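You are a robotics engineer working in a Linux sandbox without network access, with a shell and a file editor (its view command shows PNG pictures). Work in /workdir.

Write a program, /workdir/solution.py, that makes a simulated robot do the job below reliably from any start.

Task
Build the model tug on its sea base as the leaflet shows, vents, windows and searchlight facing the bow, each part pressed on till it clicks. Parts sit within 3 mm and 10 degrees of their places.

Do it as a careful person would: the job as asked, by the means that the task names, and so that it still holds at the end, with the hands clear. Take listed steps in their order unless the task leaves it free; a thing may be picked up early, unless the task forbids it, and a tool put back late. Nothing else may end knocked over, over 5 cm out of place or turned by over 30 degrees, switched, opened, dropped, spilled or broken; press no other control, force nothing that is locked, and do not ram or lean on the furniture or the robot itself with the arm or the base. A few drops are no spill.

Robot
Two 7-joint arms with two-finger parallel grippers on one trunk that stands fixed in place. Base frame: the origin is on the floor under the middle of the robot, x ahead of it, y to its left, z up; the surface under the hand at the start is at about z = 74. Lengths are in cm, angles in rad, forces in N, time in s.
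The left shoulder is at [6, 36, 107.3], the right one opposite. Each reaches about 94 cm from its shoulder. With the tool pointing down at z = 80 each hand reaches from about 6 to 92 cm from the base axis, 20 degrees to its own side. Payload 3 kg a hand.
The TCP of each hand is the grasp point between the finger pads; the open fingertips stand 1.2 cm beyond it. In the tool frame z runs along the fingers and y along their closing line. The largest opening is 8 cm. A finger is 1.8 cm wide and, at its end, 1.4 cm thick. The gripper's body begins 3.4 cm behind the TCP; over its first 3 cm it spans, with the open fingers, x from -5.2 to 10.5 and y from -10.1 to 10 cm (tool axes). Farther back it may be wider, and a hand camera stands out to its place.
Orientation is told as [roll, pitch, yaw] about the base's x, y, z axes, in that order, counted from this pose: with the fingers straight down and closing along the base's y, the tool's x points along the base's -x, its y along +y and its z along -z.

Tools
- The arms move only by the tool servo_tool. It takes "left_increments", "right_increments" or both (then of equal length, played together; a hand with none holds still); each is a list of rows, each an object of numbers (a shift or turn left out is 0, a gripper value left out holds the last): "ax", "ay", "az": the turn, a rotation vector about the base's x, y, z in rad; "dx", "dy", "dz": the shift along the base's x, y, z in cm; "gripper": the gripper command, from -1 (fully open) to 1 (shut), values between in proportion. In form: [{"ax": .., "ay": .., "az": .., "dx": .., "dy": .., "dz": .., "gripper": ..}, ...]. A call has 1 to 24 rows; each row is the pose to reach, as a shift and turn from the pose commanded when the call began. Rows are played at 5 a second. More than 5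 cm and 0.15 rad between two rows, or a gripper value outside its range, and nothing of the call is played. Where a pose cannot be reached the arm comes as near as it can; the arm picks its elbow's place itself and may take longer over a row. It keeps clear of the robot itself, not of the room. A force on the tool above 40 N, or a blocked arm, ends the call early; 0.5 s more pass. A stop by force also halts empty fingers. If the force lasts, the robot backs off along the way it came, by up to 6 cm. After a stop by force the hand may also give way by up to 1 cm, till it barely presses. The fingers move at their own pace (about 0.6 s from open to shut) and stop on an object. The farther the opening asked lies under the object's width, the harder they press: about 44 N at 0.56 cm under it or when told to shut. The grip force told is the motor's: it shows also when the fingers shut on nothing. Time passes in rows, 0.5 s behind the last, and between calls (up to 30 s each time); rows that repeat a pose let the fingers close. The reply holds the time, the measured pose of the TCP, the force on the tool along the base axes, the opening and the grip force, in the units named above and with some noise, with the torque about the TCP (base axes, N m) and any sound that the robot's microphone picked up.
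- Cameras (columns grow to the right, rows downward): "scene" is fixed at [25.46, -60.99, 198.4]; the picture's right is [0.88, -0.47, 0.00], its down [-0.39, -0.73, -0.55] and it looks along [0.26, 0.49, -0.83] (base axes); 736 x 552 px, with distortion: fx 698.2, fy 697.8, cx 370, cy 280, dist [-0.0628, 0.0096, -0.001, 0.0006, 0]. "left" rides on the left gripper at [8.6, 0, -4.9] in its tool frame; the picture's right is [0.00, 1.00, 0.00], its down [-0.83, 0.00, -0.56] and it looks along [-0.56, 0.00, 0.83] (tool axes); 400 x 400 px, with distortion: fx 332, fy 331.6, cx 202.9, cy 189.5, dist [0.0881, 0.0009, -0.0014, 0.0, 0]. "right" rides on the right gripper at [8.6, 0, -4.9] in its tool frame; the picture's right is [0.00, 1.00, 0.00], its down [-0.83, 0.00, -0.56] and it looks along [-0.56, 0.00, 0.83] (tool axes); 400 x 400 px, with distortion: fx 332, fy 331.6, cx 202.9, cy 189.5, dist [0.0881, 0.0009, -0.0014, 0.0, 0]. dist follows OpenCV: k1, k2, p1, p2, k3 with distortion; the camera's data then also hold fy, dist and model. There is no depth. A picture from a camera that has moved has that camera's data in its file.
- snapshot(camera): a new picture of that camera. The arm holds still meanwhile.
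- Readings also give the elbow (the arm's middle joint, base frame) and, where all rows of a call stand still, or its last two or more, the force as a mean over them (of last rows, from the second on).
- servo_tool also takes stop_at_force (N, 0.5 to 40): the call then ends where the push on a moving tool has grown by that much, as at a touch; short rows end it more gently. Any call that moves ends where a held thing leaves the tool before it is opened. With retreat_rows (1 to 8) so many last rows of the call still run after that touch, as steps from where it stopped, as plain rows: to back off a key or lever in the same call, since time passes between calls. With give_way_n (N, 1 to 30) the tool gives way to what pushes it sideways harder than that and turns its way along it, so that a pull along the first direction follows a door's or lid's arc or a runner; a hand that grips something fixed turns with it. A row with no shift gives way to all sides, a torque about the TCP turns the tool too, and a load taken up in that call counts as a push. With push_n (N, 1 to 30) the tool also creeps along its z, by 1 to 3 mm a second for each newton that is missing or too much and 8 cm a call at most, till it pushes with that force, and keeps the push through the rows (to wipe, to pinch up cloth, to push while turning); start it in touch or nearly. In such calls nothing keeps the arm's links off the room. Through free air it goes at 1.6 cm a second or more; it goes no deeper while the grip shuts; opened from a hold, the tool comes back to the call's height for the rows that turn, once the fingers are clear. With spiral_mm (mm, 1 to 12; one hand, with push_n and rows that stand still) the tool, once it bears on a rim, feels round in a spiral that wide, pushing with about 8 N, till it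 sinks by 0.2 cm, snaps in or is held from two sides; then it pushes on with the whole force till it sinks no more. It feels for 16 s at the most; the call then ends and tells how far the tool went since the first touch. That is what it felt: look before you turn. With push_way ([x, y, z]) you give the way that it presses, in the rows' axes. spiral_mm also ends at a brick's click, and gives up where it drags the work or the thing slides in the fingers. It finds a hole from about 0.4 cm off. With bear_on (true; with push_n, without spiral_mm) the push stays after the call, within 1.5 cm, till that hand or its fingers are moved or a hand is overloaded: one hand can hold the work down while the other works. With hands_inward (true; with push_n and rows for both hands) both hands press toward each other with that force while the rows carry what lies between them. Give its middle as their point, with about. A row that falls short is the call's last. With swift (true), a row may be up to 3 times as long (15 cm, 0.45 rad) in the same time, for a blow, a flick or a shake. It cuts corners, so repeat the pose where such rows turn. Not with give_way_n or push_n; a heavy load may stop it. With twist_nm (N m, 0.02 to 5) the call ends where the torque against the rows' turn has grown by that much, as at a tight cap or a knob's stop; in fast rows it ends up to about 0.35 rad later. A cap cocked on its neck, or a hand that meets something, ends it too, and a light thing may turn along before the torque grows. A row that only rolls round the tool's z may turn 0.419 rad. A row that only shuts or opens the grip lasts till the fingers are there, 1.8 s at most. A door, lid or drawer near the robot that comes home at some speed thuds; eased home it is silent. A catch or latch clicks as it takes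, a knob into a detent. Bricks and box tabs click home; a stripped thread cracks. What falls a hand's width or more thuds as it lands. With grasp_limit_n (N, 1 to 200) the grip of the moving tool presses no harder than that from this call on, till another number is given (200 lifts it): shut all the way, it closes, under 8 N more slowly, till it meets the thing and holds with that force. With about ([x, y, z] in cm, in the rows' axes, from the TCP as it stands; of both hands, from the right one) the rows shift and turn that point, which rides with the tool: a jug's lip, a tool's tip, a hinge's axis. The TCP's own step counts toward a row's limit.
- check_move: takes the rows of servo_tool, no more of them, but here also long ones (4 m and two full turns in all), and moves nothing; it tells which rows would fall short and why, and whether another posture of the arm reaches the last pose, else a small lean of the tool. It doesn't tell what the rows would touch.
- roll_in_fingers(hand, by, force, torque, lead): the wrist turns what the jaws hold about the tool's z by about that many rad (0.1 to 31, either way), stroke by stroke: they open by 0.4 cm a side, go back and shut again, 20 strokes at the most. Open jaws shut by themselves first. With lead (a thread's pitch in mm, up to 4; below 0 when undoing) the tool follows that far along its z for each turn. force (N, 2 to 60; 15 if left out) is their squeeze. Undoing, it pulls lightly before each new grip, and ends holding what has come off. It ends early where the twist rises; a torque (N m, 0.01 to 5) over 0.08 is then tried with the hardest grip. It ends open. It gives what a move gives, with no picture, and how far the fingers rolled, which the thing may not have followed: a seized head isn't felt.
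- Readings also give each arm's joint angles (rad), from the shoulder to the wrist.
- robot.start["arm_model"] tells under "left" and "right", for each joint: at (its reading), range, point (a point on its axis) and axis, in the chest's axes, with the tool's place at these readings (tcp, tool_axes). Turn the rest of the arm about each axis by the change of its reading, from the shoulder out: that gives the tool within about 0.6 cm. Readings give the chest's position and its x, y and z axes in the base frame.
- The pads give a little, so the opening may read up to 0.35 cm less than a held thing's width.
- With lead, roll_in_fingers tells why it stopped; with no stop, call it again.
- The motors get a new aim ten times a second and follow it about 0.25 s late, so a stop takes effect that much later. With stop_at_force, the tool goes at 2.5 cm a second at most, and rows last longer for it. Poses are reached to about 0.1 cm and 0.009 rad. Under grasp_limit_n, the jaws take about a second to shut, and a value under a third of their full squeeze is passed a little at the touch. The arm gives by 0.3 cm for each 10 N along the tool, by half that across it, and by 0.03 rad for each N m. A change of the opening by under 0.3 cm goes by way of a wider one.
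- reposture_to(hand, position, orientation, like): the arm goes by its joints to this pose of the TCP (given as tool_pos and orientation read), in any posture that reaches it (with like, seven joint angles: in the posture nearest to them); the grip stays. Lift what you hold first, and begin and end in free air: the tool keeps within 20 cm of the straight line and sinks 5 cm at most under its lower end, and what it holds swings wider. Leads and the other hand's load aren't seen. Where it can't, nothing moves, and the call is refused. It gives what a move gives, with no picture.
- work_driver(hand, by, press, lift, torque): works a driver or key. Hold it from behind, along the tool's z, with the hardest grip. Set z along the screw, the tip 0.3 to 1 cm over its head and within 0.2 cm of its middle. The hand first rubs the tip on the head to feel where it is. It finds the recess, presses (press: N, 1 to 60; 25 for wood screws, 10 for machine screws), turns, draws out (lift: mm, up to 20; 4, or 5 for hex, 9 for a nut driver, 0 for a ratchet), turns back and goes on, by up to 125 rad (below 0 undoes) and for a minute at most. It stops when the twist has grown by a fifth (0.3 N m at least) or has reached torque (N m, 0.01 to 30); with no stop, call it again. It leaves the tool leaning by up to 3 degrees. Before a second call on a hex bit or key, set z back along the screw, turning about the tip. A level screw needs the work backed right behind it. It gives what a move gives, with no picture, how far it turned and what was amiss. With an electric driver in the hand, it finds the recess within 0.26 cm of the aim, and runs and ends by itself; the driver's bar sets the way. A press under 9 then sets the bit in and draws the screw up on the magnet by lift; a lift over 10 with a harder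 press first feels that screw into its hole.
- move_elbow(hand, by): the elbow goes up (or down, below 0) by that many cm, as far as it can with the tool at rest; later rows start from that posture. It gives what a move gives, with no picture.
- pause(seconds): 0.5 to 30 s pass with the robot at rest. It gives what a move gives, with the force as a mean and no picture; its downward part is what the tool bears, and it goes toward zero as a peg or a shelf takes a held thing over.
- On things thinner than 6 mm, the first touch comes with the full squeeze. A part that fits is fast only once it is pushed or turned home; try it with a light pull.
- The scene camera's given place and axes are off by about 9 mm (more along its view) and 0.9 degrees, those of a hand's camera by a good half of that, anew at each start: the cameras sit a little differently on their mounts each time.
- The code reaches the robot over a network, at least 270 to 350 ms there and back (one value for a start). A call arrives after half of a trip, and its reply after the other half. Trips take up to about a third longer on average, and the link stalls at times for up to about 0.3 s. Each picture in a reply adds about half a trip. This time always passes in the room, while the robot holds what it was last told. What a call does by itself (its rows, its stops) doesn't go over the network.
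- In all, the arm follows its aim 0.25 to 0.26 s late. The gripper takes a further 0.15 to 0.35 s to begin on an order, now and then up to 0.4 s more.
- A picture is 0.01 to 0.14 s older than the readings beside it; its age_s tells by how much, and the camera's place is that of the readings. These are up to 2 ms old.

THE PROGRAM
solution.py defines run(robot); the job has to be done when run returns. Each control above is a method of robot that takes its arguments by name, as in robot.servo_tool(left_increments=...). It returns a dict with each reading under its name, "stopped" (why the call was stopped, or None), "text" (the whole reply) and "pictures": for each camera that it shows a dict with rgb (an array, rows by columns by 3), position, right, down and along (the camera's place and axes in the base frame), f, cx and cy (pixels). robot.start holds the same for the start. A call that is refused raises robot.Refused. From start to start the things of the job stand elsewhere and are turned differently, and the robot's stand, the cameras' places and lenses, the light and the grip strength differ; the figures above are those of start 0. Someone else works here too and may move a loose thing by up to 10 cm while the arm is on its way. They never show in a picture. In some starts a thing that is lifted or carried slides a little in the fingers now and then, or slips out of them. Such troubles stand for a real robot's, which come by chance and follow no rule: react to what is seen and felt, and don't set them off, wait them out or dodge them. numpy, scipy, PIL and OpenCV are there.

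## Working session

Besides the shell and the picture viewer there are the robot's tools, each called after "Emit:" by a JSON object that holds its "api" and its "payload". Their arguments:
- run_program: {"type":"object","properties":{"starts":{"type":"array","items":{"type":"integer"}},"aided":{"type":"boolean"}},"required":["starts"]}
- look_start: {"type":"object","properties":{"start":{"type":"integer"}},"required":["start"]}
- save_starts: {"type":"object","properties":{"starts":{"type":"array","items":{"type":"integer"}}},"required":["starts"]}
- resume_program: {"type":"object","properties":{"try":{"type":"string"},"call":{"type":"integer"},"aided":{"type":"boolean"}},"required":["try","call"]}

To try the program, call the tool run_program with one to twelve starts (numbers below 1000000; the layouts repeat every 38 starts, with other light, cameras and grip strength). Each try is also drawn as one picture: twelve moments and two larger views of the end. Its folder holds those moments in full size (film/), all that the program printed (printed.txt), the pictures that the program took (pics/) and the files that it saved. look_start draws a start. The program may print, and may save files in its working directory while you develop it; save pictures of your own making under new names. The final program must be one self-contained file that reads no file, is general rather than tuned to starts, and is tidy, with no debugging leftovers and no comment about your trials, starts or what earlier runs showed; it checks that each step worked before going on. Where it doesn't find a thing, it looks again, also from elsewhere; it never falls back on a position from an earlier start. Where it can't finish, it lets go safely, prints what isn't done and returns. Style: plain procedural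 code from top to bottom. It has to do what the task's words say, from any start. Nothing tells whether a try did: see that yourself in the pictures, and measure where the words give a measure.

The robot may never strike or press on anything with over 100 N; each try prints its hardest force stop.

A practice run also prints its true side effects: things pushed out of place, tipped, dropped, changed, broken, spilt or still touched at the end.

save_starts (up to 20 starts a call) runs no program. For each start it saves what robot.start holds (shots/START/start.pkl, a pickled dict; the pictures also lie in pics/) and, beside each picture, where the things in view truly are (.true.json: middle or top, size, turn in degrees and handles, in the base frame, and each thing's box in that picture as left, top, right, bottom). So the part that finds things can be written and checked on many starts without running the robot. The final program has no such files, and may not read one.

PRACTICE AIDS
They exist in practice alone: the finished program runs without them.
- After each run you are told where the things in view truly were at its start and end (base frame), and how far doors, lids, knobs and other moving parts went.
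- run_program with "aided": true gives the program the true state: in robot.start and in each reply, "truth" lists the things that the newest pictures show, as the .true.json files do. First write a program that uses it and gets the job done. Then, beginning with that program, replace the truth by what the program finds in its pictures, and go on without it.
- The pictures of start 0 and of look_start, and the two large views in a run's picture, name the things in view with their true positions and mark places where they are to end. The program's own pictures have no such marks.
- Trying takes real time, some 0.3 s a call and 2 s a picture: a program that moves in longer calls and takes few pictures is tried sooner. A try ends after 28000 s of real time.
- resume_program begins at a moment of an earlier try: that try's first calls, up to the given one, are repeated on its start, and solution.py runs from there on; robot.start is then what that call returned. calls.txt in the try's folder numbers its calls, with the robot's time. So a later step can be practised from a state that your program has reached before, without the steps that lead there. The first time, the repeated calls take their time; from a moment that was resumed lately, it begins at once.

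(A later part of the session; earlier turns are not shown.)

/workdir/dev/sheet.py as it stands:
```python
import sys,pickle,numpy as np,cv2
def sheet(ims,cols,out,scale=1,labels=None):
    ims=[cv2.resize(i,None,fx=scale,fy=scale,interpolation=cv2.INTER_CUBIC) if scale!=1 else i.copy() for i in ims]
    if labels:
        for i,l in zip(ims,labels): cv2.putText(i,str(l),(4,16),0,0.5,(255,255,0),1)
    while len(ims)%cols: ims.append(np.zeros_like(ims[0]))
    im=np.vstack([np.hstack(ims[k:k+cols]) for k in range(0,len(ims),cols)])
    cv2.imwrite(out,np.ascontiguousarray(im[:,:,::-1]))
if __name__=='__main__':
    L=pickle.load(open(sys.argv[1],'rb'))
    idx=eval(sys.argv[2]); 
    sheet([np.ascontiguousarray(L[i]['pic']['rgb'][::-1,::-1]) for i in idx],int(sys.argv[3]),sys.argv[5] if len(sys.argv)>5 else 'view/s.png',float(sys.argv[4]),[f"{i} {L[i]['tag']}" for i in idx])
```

```bash
cd /workdir && sed -n 295,350p src/h_job.py; cat src/e_fit.py; cat dev/tail.py; cat dev/sum.sh dev/ts.sh
```

```text
            if (move(hand, tool @ pose_of((0, 0, -0.8)), stop_at_force=6)
                    and move(hand, tool, pace=0.07, stop_at_force=6)):
                set_opening(hand, 0, grasp_limit_n=200)
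                if holds(hand, plan):
                    return True
            back_off(hand, wide)
        elif part["pose"] is not None:
            return False
    part["failed"].append((hand, tool))
    park(hand)
    return False


def pick_up(part, plan):
    """Takes a part and lifts it. Tells whether it is in the hand."""
    hand, origin = plan["hand"], part["pose"]
    if not grasp(part, plan):
        return False
    held = pose_of((inverse(tool_pose(hand)) @ part["pose"])[:3, 3], plan["grip"][:3, :3].T)
    part.update(held=held, width=opening(hand), origin=origin, pose=None)
    if stands(origin):
        refit_held(part, look(hand), SHUTTING)
    move(hand, shifted(tool_pose(hand), 3 * UP), pace=0.4)
    return holds(hand, part)


def drag(part):
    """Draws a part with the fingertips to where it can be taken. Tells whether it could try."""
    plan = plan_drag(part, obstacles(part))
    if plan is None:
        return False
    hand, tool, way = plan
    if not (get_ready(hand) and travel(hand, shifted(tool, 3 * UP), 0)):
        return False
    move(hand, shifted(tool, 0.3 * UP), pace=0.08, stop_at_force=2)
    push_down(hand, 2)
    rows = rows_from(np.eye(4), [pose_of(share * way) for share in np.linspace(0.05, 1, 20)])
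    servo(hand, rows, push_n=6 if part["kind"] in LONG else 2, push_way=[0, 0, -1])
    part.update(pose=None, last=tool_pose(hand)[:3, 3], failed=[], drags=part["drags"] + 1)
    move(hand, shifted(tool_pose(hand), 4 * UP), pace=0.3)
    return True


def socket_yaw(part, view, pose):
    """How the square socket in a round part's underside is turned in the part's frame, or None."""
    square = np.moveaxis(np.mgrid[-2:2:0.025, -2:2:0.025], 0, -1)
    tones, _ = sample(view, "tones", carry(pose, at_height(square, 0)))
    hue = (np.log(SOLIDS[part["kind"]][0][1]) @ TONES)[1:]
    coloured = (tones[..., 1:] @ hue / (hue @ hue) > 0.5).astype(np.uint8)
    outlines = cv2.findContours(coloured, cv2.RETR_EXTERNAL, cv2.CHAIN_APPROX_NONE)[0]
    if not outlines:
        return None
    face = cv2.fillConvexPoly(np.zeros_like(coloured), cv2.convexHull(max(outlines, key=cv2.contourArea)), 1)
    face = cv2.erode(face, cv2.getStructuringElement(cv2.MORPH_ELLIPSE, (17, 17))) > 0
    if not face.any():
        return None


# ---------------------------------------------------------------- fitting shapes to pictures
# A scene is a list of (model, pose) that stand on the table.

def fingers_in(view):
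    """The camera's own fingers as a scene, a little larger than they are."""
    solids = [(block(*(box + [[-0.1], [0.1]]).T.ravel()), UNKNOWN) for box in hand_boxes(view["width"])[:6]]
    if "fingers" not in view:
        view["fingers"] = [(make_model(solids), view["tool"])]
    return view["fingers"]


def render(scene, origin, rays):
    """The depth and the colour that each ray meets."""
    nearest, colours = np.full(len(rays), np.inf), np.ones((len(rays), 3))
    for model, pose in scene:
        depth, face = cast(model, pose, origin, rays)
        hit = depth < nearest
        nearest[hit] = depth[hit]
        colours[hit] = lit(model["colours"][face[hit]], model["planes"][face[hit], :3] @ pose[2, :3])
    return nearest, colours


def lit(colours, upward):
    """Colours as they show on faces that look up by so much: the light comes from above and leaves a sheen."""
    return colours * (0.5 + 0.45 * upward.clip(-0.6, 1))[..., None] + 0.3 * upward.clip(0, 1)[..., None] ** 3


def visible_edges(model, pose, view, others, spacing=4):
    """Points on the model's edges that show in a view: in its frame, their pixels, normals and colour steps."""
    origin = camera_of(view)[:3, 3]
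    eye, edges, planes = carry(inverse(pose), origin), model["edges"], model["planes"]
    facing = (planes[:, :3] @ eye + planes[:, 3] > 0)[edges[:, 2:]]
    sharp = (planes[edges[:, 2], :3] * planes[edges[:, 3], :3]).sum(1) < 0.8
    edges = edges[facing.any(1) & (sharp | ~facing.all(1))]
    a, b = model["corners"][edges[:, 0]], model["corners"][edges[:, 1]]
    lengths = view["lens"][0, 0] * np.linalg.norm(unit(b - eye) - unit(a - eye), axis=1) + 1e-9
    ends = np.cumsum(lengths)
    spacing = np.clip(ends[-1] / 150, 1.5, spacing)
    places = np.arange(spacing / 2, ends[-1], spacing)
    k = np.searchsorted(ends, places)
    local = b[k] + (a[k] - b[k]) * ((ends[k] - places) / lengths[k])[:, None]
    pixels = project(view, carry(pose, local))
    along = unit(project(view, carry(pose, local + 0.01 * unit(b[k] - a[k]))) - pixels)
    shown = inside(view, pixels, 4)
    local, pixels, normals = local[shown], pixels[shown], along[shown, ::-1] * (-1, 1)
    if len(local) == 0:
        return local, pixels, normals, local
    ways = carry(pose, local) - origin
    rays = np.vstack([unit(ways), rays_through(view, pixels + normals), rays_through(view, pixels - normals)])
    depth, colours = render([(model, pose), *others, *fingers_in(view)], origin, rays)
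    steps = np.subtract(*colours.reshape(3, -1, 3)[1:])
    shown = (depth[:len(ways)] > np.linalg.norm(ways, axis=1) - 0.05) & (np.linalg.norm(steps, axis=1) > 0.25)
    return local[shown], pixels[shown], normals[shown], unit(steps[shown])


def find_edges(view, pixels, normals, steps, reach):
    """How far along its normal each pixel's colour step truly lies, and how clear it is (0 to 1)."""
    offsets = np.arange(-reach - 1, reach + 1.01, 0.5)
    image, profile = view["rgb"].astype(np.float32), 0
    for aside in (-1, 0, 1):
        spots = (pixels + aside * normals[:, ::-1] * (1, -1))[:, None] + offsets[:, None] * normals[:, None]
        profile = profile + cv2.remap(image, spots.astype(np.float32), None, cv2.INTER_CUBIC,
                                      borderMode=cv2.BORDER_REPLICATE) / 3
    slope = ((profile[:, 2:] - profile[:, :-2]) * steps[:, None]).sum(2)
    if view.get("either_way"):
        slope = np.abs(slope)
    before, here, after, offsets = slope[:, :-2], slope[:, 1:-1], slope[:, 2:], offsets[2:-2]
    scores = np.where((here >= after) & (here > before), here * np.exp(-0.8 * (offsets / reach) ** 2), 0)
    best = np.arange(len(scores)), scores.argmax(1)
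    bend = np.minimum(before - 2 * here + after, -1e-6)[best]
    clear = np.clip(scores[best] / 12, 0, 1) * (scores[best] > 3)
    return offsets[best[1]] + np.clip(0.25 * (before - after)[best] / bend, -0.5, 0.5), clear


def nudge(values):
    return pose_of(values[:3], turn(values[3:]))


# How far a pose may be off, along and about three axes.
ON_TABLE = (3, 3, 1e-4, 1e-5, 1e-5, 0.5)
ANYHOW = (1, 1, 0.4, 0.15, 0.15, 0.3)
# How far (pixels) edges are sought in each round of a fit, for things that look large and small.
WIDE, NARROW = (20, 12, 8, 4, 2), (8, 4, 2)


def fit_pose(model, pose, views, others=(), reaches=(6, 3, 2), doubt=ON_TABLE, axes=np.eye(3), trimmed=()):
    """Moves a pose till the model's edges lie on those in the views, and with it the trimmed hands' cameras.
    doubt tells how far it may be off along and about the axes. Gives the pose and the share of edges that fit."""
    pivot = pose_of(carry(pose, model["middle"]), axes)
    scale = np.r_[doubt, [1, 1, 1, 0.015, 0.015, 0.015] * len(trimmed)]
    trims, values = dict(rig["trim"]), np.zeros(len(scale))

    def apply(values):
        changes = (values * scale).reshape(-1, 6)
        rig["trim"].update({hand: trims[hand] @ nudge(change) for hand, change in zip(trimmed, changes[1:])})
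        return pivot @ nudge(changes[0]) @ inverse(pivot) @ pose

    def misses(values, found):
        moved = apply(values)
        return np.concatenate([((project(view, carry(moved, local)) - goal) * normals).sum(1)
                               for view, local, goal, normals, _ in found])

    for reach in reaches:
        found = []
        for view in views:
            local, pixels, normals, steps = visible_edges(model, apply(values), view, others)
            if len(local):
                offsets, clear = find_edges(view, pixels, normals, steps, reach)
                found.append((view, local, pixels + offsets[:, None] * normals, normals, clear))
        if not found:
            return pose, 0.0
        clear, miss = np.concatenate([entry[4] for entry in found]), misses(values, found)
        slopes = np.array([(misses(values + step, found) - miss) / 1e-3 for step in 1e-3 * np.eye(len(scale))]).T
        step, left = np.zeros(len(scale)), miss
        for softness in (reach / 2, reach / 3, reach / 4, reach / 4):
            weighted = slopes.T * (0.2 * clear / (1 + (left / softness) ** 2))
            step = -np.linalg.solve(weighted @ slopes + np.eye(len(scale)), weighted @ miss + values)
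            left = miss + slopes @ step
        values = values + step
    return apply(values), float(np.mean((np.abs(left) < 1.3) & (clear > 0)))


# ================================================================ development only
import pickle as _pk, time as _time, traceback as _tb, sys as _sys
np.set_printoptions(precision=2, suppress=True, linewidth=200)
_LOG, _TXT, _DEPTH, _TRUTH, _N = [], [], [0], {}, [0]
_KIND = {'model sea base': 'base', 'model hull': 'hull', 'deckhouse': 'deckhouse', 'wheelhouse': 'wheelhouse', 'wheelhouse roof': 'roof', 'cowl vent': 'vent', 'model smokestack': 'smokestack', 'lifeboat': 'lifeboat', 'model winch': 'winch', 'model mast': 'mast', 'model buoy': 'buoy'}
def _say(*a): _TXT.append(f"{_N[0]:3d} {_T[0]:5.0f} " + " " * _DEPTH[0] + " ".join(str(x) for x in a))
_T = [0.0]
def _p(pose): return "None" if pose is None else f"{pose[:3, 3]} y{np.degrees(yaw_of(pose)):.1f} t{np.degrees(tilt_of(pose)):.1f}"
def _tool(h, pose): c = coordinates(h, pose); return f"{c[:3]} y{np.degrees(c[3]):.0f} l{np.degrees(c[4:6]).round(0)}"
def _true(kind, pose):
    ts = [t for t in _TRUTH.get("now") or [] if _KIND.get(t["name"]) == kind]
    if not ts or pose is None: return ""
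    m = carry(pose, MODELS[kind]["middle"]); t = min(ts, key=lambda t: np.linalg.norm(m - t["centre"])); n = SYMMETRY.get(kind, 1)
    return f"| err {m - t['centre']} y{np.degrees(wrap(n * (yaw_of(pose) - np.radians(t['yaw']))) / n):.1f} tilt {t['tilt']}"
class _Robot:
    def __init__(s, r): s.r = r; s.start = r.start; s.Refused = r.Refused
    def __getattr__(s, name):
        def call(**kw):
            _N[0] += 1
            if _T[0] > _LIMIT: raise TimeoutError("dev limit")
            out = getattr(s.r, name)(**kw)
            _T[0] = out.get("time_s", _T[0])
            if name == "snapshot":
                _TRUTH["now"] = out.get("truth")
                if "heard" in out["text"]: _say("  > snapshot", out["text"][:200])
            if name != "snapshot":
                extra = [l[:150] for l in out["text"].split("\n") if not l.startswith(("left", "right", "time", "chest", "stops so"))]
                h = "left" if "left_increments" in kw or kw.get("hand") == "left" else "right"
                opts = {k: v for k, v in kw.items() if "increments" not in k and k not in ("push_way", "give_way_n", "like", "position", "orientation")}
                extra = [l for l in extra if not l.startswith("hardest")]
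                if extra or out.get("stopped"):
                    _say("  >", name[:5], h[0], opts, out.get(h + "_tool_pos"), "F", out.get(h + "_wrist_force"), "w", out.get(h + "_gripper_width"), out.get("stopped") or "", extra)
            return out
        return call
def _state():
    return dict(base=job.get("base"), leaflet=job.get("leaflet"), built=len(STEPS) - len(job["loose"]), parts=list(job["built"]),
                loose=[{k: v for k, v in p.items() if k != "views"} for p in job["loose"]])
_take = take_view
def take_view(hand):
    v = _take(hand); f = _sys._getframe(2); tag = []
    while f and len(tag) < 3:
        if f.f_code.co_name not in ("look", "wrapped", "look_from", "<listcomp>"): tag.append(f.f_code.co_name)
        f = f.f_back
    _LOG.append(dict(v, tag=" ".join(tag[:1]), call=_N[0], truth=_TRUTH.get("now"), state=_state(), q=rig["reading"][hand + "_joint angles"])); v["n"] = len(_LOG) - 1
    return v
def _wrap(name, before=None, after=None):
    if name not in globals(): return
    fn = globals()[name]
    def wrapped(*a, **k):
        if before: _say(name, before(*a, **k))
        _DEPTH[0] += 1
        try: out = fn(*a, **k)
        finally: _DEPTH[0] -= 1
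        if after:
            text = after(out, *a, **k)
            if text is not None: _say(name, "->", text)
        return out
    globals()[name] = wrapped
_SH = [0, 0]
_wrap("fit_pose", after=lambda o, *a, **k: _SH.__setitem__(0, round(o[1], 2)))
_wrap("settle", after=lambda o, *a, **k: _SH.__setitem__(1, round(o[0], 2)))
_wrap("plan_showing", after=lambda o, h, *a: o and f"{_tool(h, o[1])} / {_tool(OTHER[h], o[2])}" or "None")
_wrap("dropped_onto_peg", after=lambda o, *a: o or None)
_wrap("search", after=lambda o, part, *a, **k: f"{part['kind']} " + " ".join(f"{c:.2f}{p[:3, 3].round(0)}t{np.degrees(tilt_of(p)):.0f}" for c, p in o[:3]))
_wrap("calibrate", after=lambda o, v: f"{_p(o)} {[(rig['trim'][h][:3, 3], turn_vector(rig['trim'][h]) * 100) for h in HANDS]}")
_wrap("find_leaflet", after=lambda o, *a: _p(o))
_wrap("fit_part", before=lambda kind, *a: f"=========== {kind}", after=lambda o, *a: o)
_wrap("seek", before=lambda part: part["kind"], after=lambda o, part: f"{_p(part['pose'])} {_true(part['kind'], part['pose'])}")
_wrap("grasp", before=lambda part, o, *a: f"{_p(part['pose'])} {o['hand']} cost {o['cost']:.1f} w{o['width']:.2f} {_tool(o['hand'], part['pose'] @ o['grip'])}", after=lambda r, part, o, *a: None if r else f"False w{opening(o['hand'])}")
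_wrap("plan_drag", after=lambda o, part, *a: o and f"{o[0]} {_tool(o[0], o[1])} way {o[2]}" or "None")
_wrap("calibrate_closely", after=lambda o, v: f"{_SH[0]} {_p(job['base'])} {_true('base', job['base'])} {[(rig['trim'][h][:3, 3], turn_vector(rig['trim'][h]) * 100) for h in HANDS]}")
_wrap("touch", after=lambda o, kind, *a: f"{kind} {o if o is None else round(o, 2)} open {open_joints()}")
_wrap("find_boat", after=lambda o, *a: f"{o} {_SH[0]} {_p(job['base'])}")
_wrap("line_up", after=lambda o, h, part: None if o and part["kind"] not in LONG else f"{o} share {_SH[0]}")
_wrap("plan_rest", after=lambda o, *a: _p(o))
_wrap("recheck", after=lambda o, part, v: f"{o} #{v['n']} share {_SH[0]} cert {_SH[1]} {_p(part['pose'])} {_true(part['kind'], part['pose'])}")
_wrap("fit_pose", after=lambda o, *a, **k: _SH.append(round(o[1], 2)))
_wrap("refit_held", after=lambda o, part, v, d: f"#{v['n']} share {_SH[-3:] if d is SLIDING else _SH[0]} w{opening(v['hand'])} {part['held'][:3, 3]} {_true(part['kind'], v['tool'] @ part['held'])}")
_wrap("refit_boat", after=lambda o, vs, *a: f"{o} #{[v['n'] for v in vs]} share {_SH[0]} {_p(job['base'])} {_true('base', job['base'])}")
_wrap("socket_yaw", after=lambda o, part, v, pose: f"#{v['n']} {o if o is None else np.degrees(o).round(1)}")
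_wrap("travel", after=lambda o, h, g, *a, **k: None if o else f"FAILED {h} {_tool(h, g)} at {_tool(h, tool_pose(h))}")
_wrap("move", after=lambda o, h, *g, **k: None if o else f"short {h} {_tool(h, g[-1])} at {_tool(h, tool_pose(h))} q {np.array(rig['reading'][h + '_joint angles'])}")
_wrap("press_on", before=lambda h, part, place: "to " + _tool(h, job["base"] @ place @ inverse(part["held"])), after=lambda o, *a: o)
_wrap("put_down", before=lambda h, part: part["kind"])
_wrap("best_release", after=lambda o, *a: f"cost {o[0]:.1f} lean {np.degrees(tilt_of(o[1][:3, :3] @ TOOL_DOWN)):.0f} fall {o[2]:.1f} lands {np.degrees(tilt_of(o[3])):.0f}" if _sys._getframe(2).f_code.co_name == "put_down" else None)
_wrap("push_down", after=lambda o, h, f: f"{f} z{tool_pose(h)[2, 3]:.2f} {tool_pose(h)[:2, 3]} F{rig['reading'][h + '_wrist_force']} open {open_joints()}")
for _name in globals().get("_EXTRA", ()): _wrap(_name, after=lambda o, *a, **k: o)
# dev slips: the fingers are opened once, at a random row, while a part is carried
_lift, _SLIP = pick_up, {}
def pick_up(part, plan):
    rng = _SLIP.setdefault("rng", np.random.default_rng(int(rig["start"]["left_tool_pos"][0] * 100 + rig["start"]["right_tool_pos"][0] * 1e4) + _DROPS.get("seed", 0)))
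    _SLIP["rows"] = None
    if not part.get("_tried") and rng.random() < _DROPS.get(part["kind"], _DROPS.get("p", 0)):
        _SLIP["rows"] = int(rng.integers(2, 75 if part["kind"] in ROUND else 30))
    part["_tried"] = True
    return _lift(part, plan)
_servo = servo
def servo(hand, rows, **options):
    part = load_of(hand) if "loose" in job else None
    if part and _SLIP.get("rows") is not None and not options.get("push_n") and len(rows) > 2:
        moving = len(rows) - 2
        if _SLIP["rows"] <= moving or "stop_at_force" in options:
            k = max(1, min(_SLIP["rows"], moving)); _SLIP["rows"] = None
            g = float(np.clip(1 - (part["width"] + 1.0) / 4, -1, 1))
            rows = [dict(r, gripper=g) if n >= k - 2 else r for n, r in enumerate(rows[:k + 1])]
            _servo(hand, rows + rows[-1:] * 2); out = dict(_servo(hand, [dict(gripper=1.0)] * 2), stopped="dev slip")
            _say("DEV SLIP", part["kind"], _tool(hand, tool_pose(hand)), "on base", carry(inverse(job["base"]), tool_pose(hand)[:3, 3]), "w", opening(hand)); return out
        _SLIP["rows"] -= moving
    return _servo(hand, rows, **options)
if _DROPS.get("skip"):
    def build():
        skipped = []
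        for _ in range(22):
            left = [s for s in steps_left() if s not in skipped]
            if not left: break
            _, kind, job["seat"] = left[0]; still_open = max(0, open_joints())
            if not fit_part(kind):
                print("FAILED", kind)
                if kind in CARRIERS: return
                skipped.append(left[0]); job["loose"].remove(max((p for p in job["loose"] if p["kind"] == kind), key=lambda p: p["last"] is not None)); continue
            close_joints(still_open)
        close_joints(0)
_run = run
def run(robot):
    try: _run(_Robot(robot))
    except Exception: _say(_tb.format_exc()); print("CRASH")
    finally:
        open("trace.txt", "w").write("\n".join(_TXT) + "\n")
        _pk.dump(dict(log=_LOG, start={k: v for k, v in robot.start.items()}, mount=rig["mount"], trim=rig["trim"], others=job.get("others"), bare=job.get("bare"), foreign=job.get("foreign")), open("log.pkl", "wb"))
        print("heard", rig["heard"].count("snap"), "snap", rig["heard"].count("pop"), "pop")
#!/bin/bash
# sum.sh RUN: one line per part: time, grasps, pushes, touches, put-downs, seeks, pops
for d in runs/$1_start*; do echo "## $d $(tail -2 $d/printed.txt | tr '\n' ' ' | cut -c1-120)"; awk '
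/=========== /{if(k)out(); k=$NF; t0=$2; g=p=to=pd=s=po=f=0} {t=$2>0?$2+0:t}
/ grasp \[/{g++} /push_down ->/{p++} /touch ->/{to++} / put_down /{pd++} / seek [a-z]/{s++} /heard:.*pop/{po++} /FAILED|short|above 40|blocked/{f++}
function out(){printf "%s %ds g%d p%d", substr(k,1,5), t-t0, g, p; if(to)printf " t%d",to; if(pd)printf " D%d",pd; if(s)printf " S%d",s; if(po)printf " POP%d",po; if(f)printf " F%d",f; printf " | "}
END{out(); print ""}' <(grep -v "^ *File\|^    [a-z]\|Error" $d/trace.txt); done
#!/bin/bash
# ts.sh RUN PATTERN COUNT WIDTH : trace without the routine lines
dev/tr.sh $1 "$2" 2000 400 | grep -v "plan_showing\|best_release\|push_down\|plan_rest \[\| held #\| boat True\|travel FAILED\|press_on to\|heard: snap'\]\|socket_yaw #[0-9]* -\?[0-9]" | sed -e 's/ q \[.*//; s/ \(t0.0\|l\[-\?0\. -\?0\.\]\)//g; s/\([0-9]\.[0-9]\)[0-9]/\1/g; s/^[0-9]* //; s/the force on the tool //g' | cut -c1-${4:-130} | head -${3:-30}
```

```bash
cd /workdir && cat src/a_head.py src/c_arm.py src/d_see.py
```

```text
"""Builds the model steam tug on its sea base, in the leaflet's order."""
from itertools import product
from operator import itemgetter

import cv2
import numpy as np
from scipy.spatial import ConvexHull, cKDTree
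from scipy.spatial.transform import Rotation

# Lengths are in cm, angles in rad, forces in N. A pose is a 4 x 4 matrix.
TABLE_Z = 74.0
UP = np.array([0.0, 0.0, 1.0])
TOOL_DOWN = np.diag([-1.0, 1.0, -1.0])
first, second = itemgetter(0), itemgetter(1)


# ---------------------------------------------------------------- poses

def pose_of(position=(0, 0, 0), rotation=np.eye(3)):
    pose = np.eye(4)
    pose[:3, :3], pose[:3, 3] = rotation, position
    return pose


def turn(vector):
    return cv2.Rodrigues(np.asarray(vector, float))[0]


def turn_vector(rotation):
    return Rotation.from_matrix(rotation[:3, :3]).as_rotvec()


def upright(x, y, z, yaw):
    return pose_of((x, y, z), turn(UP * yaw))


def yaw_of(pose):
    return np.arctan2(pose[1, 0], pose[0, 0])


def tilt_of(pose):
    return np.arccos(np.clip(pose[2, 2], -1, 1))


def wrap(angle):
    return (angle + np.pi) % (2 * np.pi) - np.pi


def inverse(pose):
    return pose_of(-pose[:3, :3].T @ pose[:3, 3], pose[:3, :3].T)


def carry(pose, points):
    return np.asarray(points) @ pose[:3, :3].T + pose[:3, 3]


def shifted(pose, shift):
    return pose_of(pose[:3, 3] + shift, pose[:3, :3])


def unit(vectors):
    return vectors / (np.linalg.norm(vectors, axis=-1, keepdims=True) + 1e-12)


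# ---------------------------------------------------------------- shapes

def block(x0, x1, y0, y1, z0, z1):
    return np.array([(x, y, z) for x in (x0, x1) for y in (y0, y1) for z in (z0, z1)], float)


def lathe(profile, axis=2, centre=(0, 0, 0), sides=20):
    """A round body from (place along the axis, radius) pairs."""
    angles = (np.arange(sides) + 0.5) * 2 * np.pi / sides
    rings = [np.c_[r * np.cos(angles), r * np.sin(angles), np.full(sides, h)] for h, r in profile]
    return np.roll(np.vstack(rings), axis + 1, axis=1) + centre


def loft(outline, levels):
    """A body from half an outline and (height, length scale, width scale) levels."""
    ring = np.vstack([outline, np.array(outline) * (1, -1)])
    return np.vstack([np.c_[ring * (sx, sy), np.full(len(ring), z)] for z, sx, sy in levels])


def peg(x, y, z, length, width, height, bevel=0.13, slope=0.25):
    body = block(-length / 2, length / 2, -width / 2, width / 2, 0, height - slope)
    top = block(bevel - length / 2, length / 2 - bevel, bevel - width / 2, width / 2 - bevel, height, height)
    return np.vstack([body, top[::2]]) + (x, y, z)


def make_model(solids):
    """Faces and edges of a thing made of convex solids, each given as (corner points, colour)."""
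    planes, starts, colours, edges, corners, volumes = [], [], [], [], [], []
    for points, colour in solids:
        hull = ConvexHull(points)
        alike = np.abs(hull.equations[:, None] - hull.equations[None]).max(2) < 1e-4
        kept, face = np.unique(alike.argmax(1), return_inverse=True)
        face = face + len(planes)
        for i, neighbours in enumerate(hull.neighbors):
            for k, j in enumerate(neighbours):
                if face[i] < face[j]:
                    edges.append([*(np.delete(hull.simplices[i], k) + len(corners)), face[i], face[j]])
        starts.append(len(planes))
        planes.extend(hull.equations[kept])
        colours.extend([colour] * len(kept))
        corners.extend(points)
        volumes.append(hull.volume)
    corners = np.array(corners)
    low, high = corners.min(0), corners.max(0)
    return dict(planes=np.array(planes), first=np.array(starts), last=np.r_[starts[1:], len(planes)],
                colours=np.array(colours, float), edges=np.array(edges), corners=corners,
                bounds=np.array([[p.min(0), p.max(0)] for p, _ in solids]),
                balance=np.average([p.mean(0) for p, _ in solids], axis=0, weights=volumes),
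                middle=(low + high) / 2, radius=np.linalg.norm(high - low) / 2, low=low, high=high)


TIPPINGS = [np.array([np.eye(3)] + [turn(step * turn(UP * k * np.pi / 45)[:, 0]) for k in range(90)])
            for step in (0.08, 0.02, 0.003)]


def set_down(model, rotation):
    """The pose in which a thing so turned touches z = 0, with its weight over the origin."""
    return pose_of((*-rotation[:2] @ model["balance"], -(model["corners"] @ rotation[2]).min()), rotation)


def tipped_to_rest(model, rotation):
    """How a thing ends up turned when it is set down so turned: it tips while its weight can sink."""
    arms = model["corners"] - model["balance"]
    for tippings in TIPPINGS:
        while best := (tippings[:, 2] @ rotation @ arms.T).min(1).round(6).argmax():
            rotation = tippings[best] @ rotation
    return rotation


def cast(model, pose, origin, rays):
    """How far each ray runs till it meets the model, and the face that it meets (-1: none)."""
    start, way = carry(inverse(pose), origin), rays @ pose[:3, :3]
    way = np.where(np.abs(way) < 1e-9, 1e-9, way)
    depth, face = np.full(len(rays), np.inf), np.full(len(rays), -1)
    offset = model["middle"] - start
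    near = np.flatnonzero(offset @ offset - (way @ offset) ** 2 < model["radius"] ** 2)
    if len(near) == 0:
        return depth, face
    crossings = (model["bounds"] - start).transpose(1, 2, 0)[..., None] / way[near].T.copy()[:, None]
    in_box = np.minimum(*crossings).max(0) <= np.maximum(*crossings).min(0)
    for k in np.flatnonzero(in_box.any(1)):
        chosen = near[in_box[k]]
        planes = model["planes"][model["first"][k]:model["last"][k]]
        slope = planes[:, :3] @ way[chosen].T
        slope[np.abs(slope) < 1e-9] = 1e-9
        reach = -(planes[:, :3] @ start + planes[:, 3])[:, None] / slope
        entries = np.where(slope < 0, reach, -np.inf)
        enter, leave = entries.max(0), np.where(slope > 0, reach, np.inf).min(0)
        hit = (enter < leave) & (enter > 0) & (enter < depth[chosen])
        depth[chosen[hit]] = enter[hit]
        face[chosen[hit]] = entries[:, hit].argmax(0) + model["first"][k]
    return depth, face


def in_sight(model, pose, eye, points):
    """Which of some points the model does not hide from an eye."""
    ways = np.reshape(points, (-1, 3)) - eye
    return cast(model, pose, eye, unit(ways))[0] > np.linalg.norm(ways, axis=1)


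# ---------------------------------------------------------------- the arms

HANDS = ("left", "right")
SIDE = {"left": 1, "right": -1}
OTHER = {"left": "right", "right": "left"}
ARM_LENGTH, FOLDED_LENGTH, WRIST_BACK, WRIST_OFFSET = 71.9, 20.5, 20.7, 8.8
# The forearm's end as boxes round the wrist, with x toward the shoulder and z along the tool.
FOREARM_BOXES = np.array([[(0, -13, -5), (12, 13, 5)], [(0, -7, -5.5), (14.5, 7, 5.5)]])
ROW_SHIFT, ROW_TURN = 4.5, 0.135

rig = {}     # the robot, its last readings, the hand cameras' mounts and the sounds heard


def tool_at(position, yaw, lean=(0, 0, 0)):
    """A tool pose: fingers down, turned by yaw, then leant by a turn about the room's axes."""
    return pose_of(position, turn(lean) @ turn(UP * yaw) @ TOOL_DOWN)


def tool_pose(hand):
    return rig["pose"][hand]


def opening(hand):
    return rig["reading"][f"{hand}_gripper_width"]


def note(reply):
    """Keeps a reply's readings and sounds."""
    rig["reading"].update({key: value for key, value in reply.items() if key.startswith(HANDS)})
    for hand in HANDS:
        rotation = Rotation.from_euler("xyz", rig["reading"][f"{hand}_orientation"]).as_matrix()
        rig["pose"][hand] = pose_of(rig["reading"][f"{hand}_tool_pos"], rotation @ TOOL_DOWN)
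    for line in reply["text"].splitlines():
        if line.startswith("heard"):
            rig["heard"] += [word.strip(",.") for word in line.split()[1:]]
    return reply


def shoulder(hand):
    return np.add(rig["start"]["chest position"], rig["start"]["arm_model"][hand]["point"][1])


def wrist_window(hand, position):
    """The middle and half width of the tool yaws that the last joint allows at a place."""
    arm = rig["start"]["arm_model"][hand]
    way = position - shoulder(hand)
    low, high = arm["range"][6]
    return np.arctan2(way[1], way[0]) + np.sign(arm["axis"][6][2]) * (low + high) / 2, (high - low) / 2


def coordinates(hand, pose):
    """A tool pose as position, yaw (counted the way that the wrist has to turn) and lean."""
    rotation = pose[:3, :3] @ TOOL_DOWN
    middle, _ = wrist_window(hand, pose[:3, 3])
    yaw = np.arctan2(rotation[1, 0] - rotation[0, 1], rotation[0, 0] + rotation[1, 1])
    return np.r_[pose[:3, 3], middle + wrap(yaw - middle), turn_vector(rotation @ turn(-UP * yaw))]


def park_pose(hand):
    return tool_at((38, 44 * SIDE[hand], 105), -0.9 * SIDE[hand])


def reach_to_spare(hand, pose):
    """How far (cm) a tool pose lies inside the arm's reach; a wrist near its stop or the parked arm counts as well."""
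    along = pose[:3, 2]
    wrist = pose[:3, 3] - WRIST_BACK * along
    way = wrist - shoulder(hand)
    stretch = np.hypot(way @ along, np.linalg.norm(way - (way @ along) * along) - WRIST_OFFSET)
    middle, half = wrist_window(hand, pose[:3, 3])
    return min(ARM_LENGTH - stretch, stretch - FOLDED_LENGTH, SIDE[hand] * pose[1, 3] + 26,
               np.linalg.norm(wrist[:2] - park_pose(OTHER[hand])[:2, 3]) - 19.5,
               10 * (half - 0.25 - abs(coordinates(hand, pose)[3] - middle)))


def path_through(hand, poses, pace=1.0):
    """The poses of the rows that lead through the given ones, gently at both ends."""
    points = np.array([coordinates(hand, pose) for pose in poses])
    steps = np.diff(points, axis=0)
    lengths = np.maximum(np.linalg.norm(steps[:, :3], axis=1) / ROW_SHIFT,
                         (np.abs(steps[:, 3]) + np.linalg.norm(steps[:, 4:], axis=1)) / ROW_TURN)
    marks = np.r_[0, np.cumsum(lengths + 1e-6)]
    speeds = np.r_[0.5, np.ones(max(0, int(np.ceil(marks[-1] / pace - 1.15)))), 0.5, 0.15]
    places = np.cumsum(speeds) / speeds.sum() * marks[-1]
    rows = np.array([np.interp(places, marks, column) for column in points.T]).T
    return [tool_at(row[:3], row[3], row[4:]) for row in rows]


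def rows_from(origin, poses, width=None):
    names = ("dx", "dy", "dz", "ax", "ay", "az")
    grip = {} if width is None else {"gripper": float(np.clip(1 - width / 4, -1, 1))}
    return [dict(zip(names, map(float, np.r_[pose[:3, 3] - origin[:3, 3],
                                             turn_vector(pose[:3, :3] @ origin[:3, :3].T)])), **grip) for pose in poses]


def servo(hand, rows, **options):
    return note(rig["robot"].servo_tool(**{f"{hand}_increments": rows}, **options))


def move(hand, *poses, width=None, pace=1.0, **options):
    """Moves the tool through the poses and lets it settle. Tells whether it got there."""
    origin = tool_pose(hand)
    path = path_through(hand, [origin, *poses], pace) + [poses[-1]] * 2
    for done in range(0, len(path), 24):
        stretch = path[done:done + 24]
        if servo(hand, rows_from(origin, stretch, width), **options)["stopped"]:
            return False
        origin = stretch[-1]
    return np.linalg.norm(tool_pose(hand)[:3, 3] - origin[:3, 3]) < 1


def set_opening(hand, width, **options):
    servo(hand, rows_from(np.eye(4), [np.eye(4)] * 2, width), **options)


def hand_boxes(width):
    """The fingers, the gripper's body, its camera and the wrist, as (low, high) corners in the tool frame."""
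    fingers = [((-x, side * width / 2, z0), (x, side * (width / 2 + thick), z1)) for side in (-1, 1)
               for x, thick, z0, z1 in ((0.9, 1.45, -0.3, 1.2), (1.0, 2.0, -1.6, -0.3), (1.05, 2.7, -3.4, -1.6))]
    body = [((-2.0, -10.2, -6), (2.0, 10.2, -3.4)), ((-3.2, -10.4, -12), (3.2, 10.4, -6)),
            ((-5.4, -2.2, -9), (0, 2.2, -4.45)), ((0, -0.8, -9), (8, 0.8, -6.2)),
            ((6.6, -1.8, -8), (10.5, 1.8, -3.4)), ((-6, -6, -28), (6, 6, -10))]
    return np.sort(np.array(fingers + body, float), axis=1)


# ---------------------------------------------------------------- the hand cameras

def camera_frame(picture):
    u, _, vt = np.linalg.svd(np.array([picture["right"], picture["down"], picture["along"]], float).T)
    return pose_of(picture["position"], u @ vt)


def view_of(hand, picture):
    frame = camera_frame(picture)
    lens = np.array([[picture["f"], 0, picture["cx"]], [0, picture["fy"], picture["cy"]], [0, 0, 1]], float)
    return dict(hand=hand, rgb=np.asarray(picture["rgb"])[..., :3], frame=frame, lens=lens, width=opening(hand),
                dist=np.array(picture["dist"], float), tool=frame @ inverse(rig["mount"][hand]))


def take_view(hand):
    return view_of(hand, note(rig["robot"].snapshot(camera=hand))["pictures"][hand])


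def camera_of(view):
    return view["frame"] @ rig["trim"][view["hand"]]


def project(view, points):
    """The pixels of points in the room; what lies far off the camera's axis lands outside the picture."""
    local = carry(inverse(camera_of(view)), points)
    x, y = (np.clip(local[..., i] / np.maximum(local[..., 2], 0.01), -1, 1) for i in (0, 1))
    k1, k2, p1, p2, k3 = view["dist"]
    r = x * x + y * y
    gain = 1 + r * (k1 + r * (k2 + r * k3))
    bent = np.stack([x * gain + 2 * p1 * x * y + p2 * (r + 2 * x * x),
                     y * gain + 2 * p2 * x * y + p1 * (r + 2 * y * y)], -1)
    return bent * view["lens"].diagonal()[:2] + view["lens"][:2, 2]


def rays_through(view, pixels):
    flat = cv2.undistortPoints(np.reshape(pixels, (-1, 1, 2)).astype(float), view["lens"], view["dist"])[:, 0]
    return unit(np.c_[flat, np.ones(len(flat))] @ camera_of(view)[:3, :3].T)


def on_plane(view, pixels, z):
    origin, rays = camera_of(view)[:3, 3], rays_through(view, pixels)
    return origin + rays * ((z - origin[2]) / np.minimum(rays[:, 2], -0.01))[:, None]


def inside(view, pixels, border=0):
    return ((pixels >= border) & (pixels <= np.array(view["rgb"].shape[1::-1]) - 1 - border)).all(-1)


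def aimed_at(hand, target, distance, yaw, pitch=0.0):
    """The tool pose that puts a point in the middle of the hand's picture; pitch makes the view steeper."""
    pose = tool_at((0, 0, 0), yaw, turn(UP * yaw) @ (0, pitch, 0))
    return shifted(pose, target - carry(pose @ rig["mount"][hand], (0, 0, distance)))
```

```bash
cd /workdir && cat dev/t66.py 2>/dev/null | head -50; cat dev/off.py; ls runs | tail -30; cat dev/ed.py
```

```text
exec(open('/workdir/dev/off.py').read())
rng=np.random.default_rng(0)
for p in sorted(glob.glob('runs/047_*/log.pkl'))[int(sys.argv[1])::2]:
    log,T=load(p); [read_table(v) for v in log[:16]]
    sets=[[n for n,v in enumerate(log) if v['tag']=='stand_back']]
    for l in open(p.replace('log.pkl','trace.txt')):
        if 'find_boat' in l: c=int(l.split()[0]); sets.append([n for n,v in enumerate(log) if v['call']<=c][-3:])
    for ns in sets:
        restore(p,ns[0]); views=[read_table(log[n]) for n in ns]
        t=next(t for t in views[0]['truth'] if t['name']=='model sea base'); true=upright(*t['centre'][:2],74,np.radians(t['yaw']))
        out=[]
        for k in range(2):
            a=rng.uniform(0,7); job['base']=true@upright(9*np.cos(a),9*np.sin(a),0,rng.uniform(-.5,.5)); t0=time.time()
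            pose,share=search_boat(views); d=inverse(true)@pose
            out.append(f"{share:.2f} {d[:2,3].round(1)} {np.degrees(yaw_of(d)):.1f} {time.time()-t0:.0f}s")
        flipped=fit_boat(true@upright(0,0,0,np.pi),views,(),(30,20,12,6,3,2))[1]
        print(p[9:17],len(job['built']),out,f"flipped {flipped:.2f}",flush=True)
import pickle,sys,glob,time,os
import numpy as np
np.set_printoptions(precision=3,suppress=True,linewidth=170)
sys.path.insert(0,'/workdir/dev')
from sheet import sheet
for f in sorted(glob.glob('/workdir/src/*.py')): exec(compile(open(f).read(),f,'exec'))
KIND={'model sea base':'base','model hull':'hull','deckhouse':'deckhouse','wheelhouse':'wheelhouse','wheelhouse roof':'roof','cowl vent':'vent','model smokestack':'smokestack','lifeboat':'lifeboat','model winch':'winch','model mast':'mast','model buoy':'buoy'}
def load(path):
    D=pickle.load(open(path,'rb'))
    rig.update(start=D['start'],mount=D['mount'],trim=D.get('trim') or {h:np.eye(4) for h in HANDS},reading=dict(D['start']),heard=[],table={},pose={})
    T={}
    for v in D['log']:
        for t in v.get('truth') or []:
            if t['name'] in KIND and not any(k==KIND[t['name']] and np.hypot(*(p[:2,3]-t['centre'][:2]))<1 for k,p in T.values()):
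                T[len(T)]=(KIND[t['name']],upright(*t['centre'][:2],74,np.radians(t['yaw'])))
    return D['log'],list(T.values())
def flip(im): return np.ascontiguousarray(im[::-1,::-1])
def overlay(v,scene,w=None,at=None,sc=2,others=()):
    im=cv2.resize(np.clip(v['rgb']*1.2,0,255).astype(np.uint8),None,fx=sc,fy=sc,interpolation=cv2.INTER_CUBIC)
    for m,p in scene:
        px=visible_edges(m,p,v,others,2)[1]
        for u in ((px+0.5)*sc-0.5).round().astype(int): im[u[1],u[0]]=(0,255,0)
    if w:
        c=(project(v,at)*sc).clip(w*sc,(400-w)*sc).astype(int); im=im[c[1]-w*sc:c[1]+w*sc,c[0]-w*sc:c[0]+w*sc]
    return flip(im)

def restore(path,n):
    """Sets job/rig to the state at view n of a log."""
    D=pickle.load(open(path,'rb')); st=D['log'][n]['state']
    job.update(base=st['base'],leaflet=st['leaflet'],loose=[dict(p,views=[],failed=p.get('failed',[]),in_vain=[]) for p in st['loose']],others=D['others'],bare=D['bare'],foreign=D.get('foreign'),tightest=4,hand=D['log'][n]['hand'],seat=STEPS[0][2])
    set_built(st.get('parts',[]))

_LOGS={}
def case(c):
    """Restores a collected search: (part, views, others)."""
    if c['path'] not in _LOGS: _LOGS.clear(); _LOGS[c['path']]=load(c['path'])[0]; [read_table(v) for v in _LOGS[c['path']][:12]]
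    log=_LOGS[c['path']]; restore(c['path'],c['ns'][0])
    part=[p for p in job['loose'] if p['kind']==c['kind'] and p['pose'] is None][0]; part.setdefault("pressed",False); job["seat"]=steps_left()[0][2]
    return part,[read_table(log[n]) for n in c['ns']],scene_without(part)
def P(kind,c,p): return f"{c:.2f}{carry(p,MODELS[kind]['middle']).round(1)}t{np.degrees(tilt_of(p)):.0f}".replace('  ',' ').replace('[ ','[')
045_start84
045_start85
045_start86
045_start87
045_start88
045_start89
045_start90
045_start91
045_start92
045_start93
046_start100
046_start101
046_start94
046_start95
046_start96
046_start97
046_start98
046_start99
047_start102
047_start103
047_start114
047_start117
047_start132
047_start133
047_start134
047_start135
047_start136
047_start137
047_start138
047_start139
def sub(name, old, new, count=1):
    path=f'/workdir/{name}' if '/' in name else f'/workdir/src/{name}.py'; s=open(path).read()
    assert s.count(old)==count, (name, s.count(old), old[:60])
    open(path,'w').write(s.replace(old,new))
```

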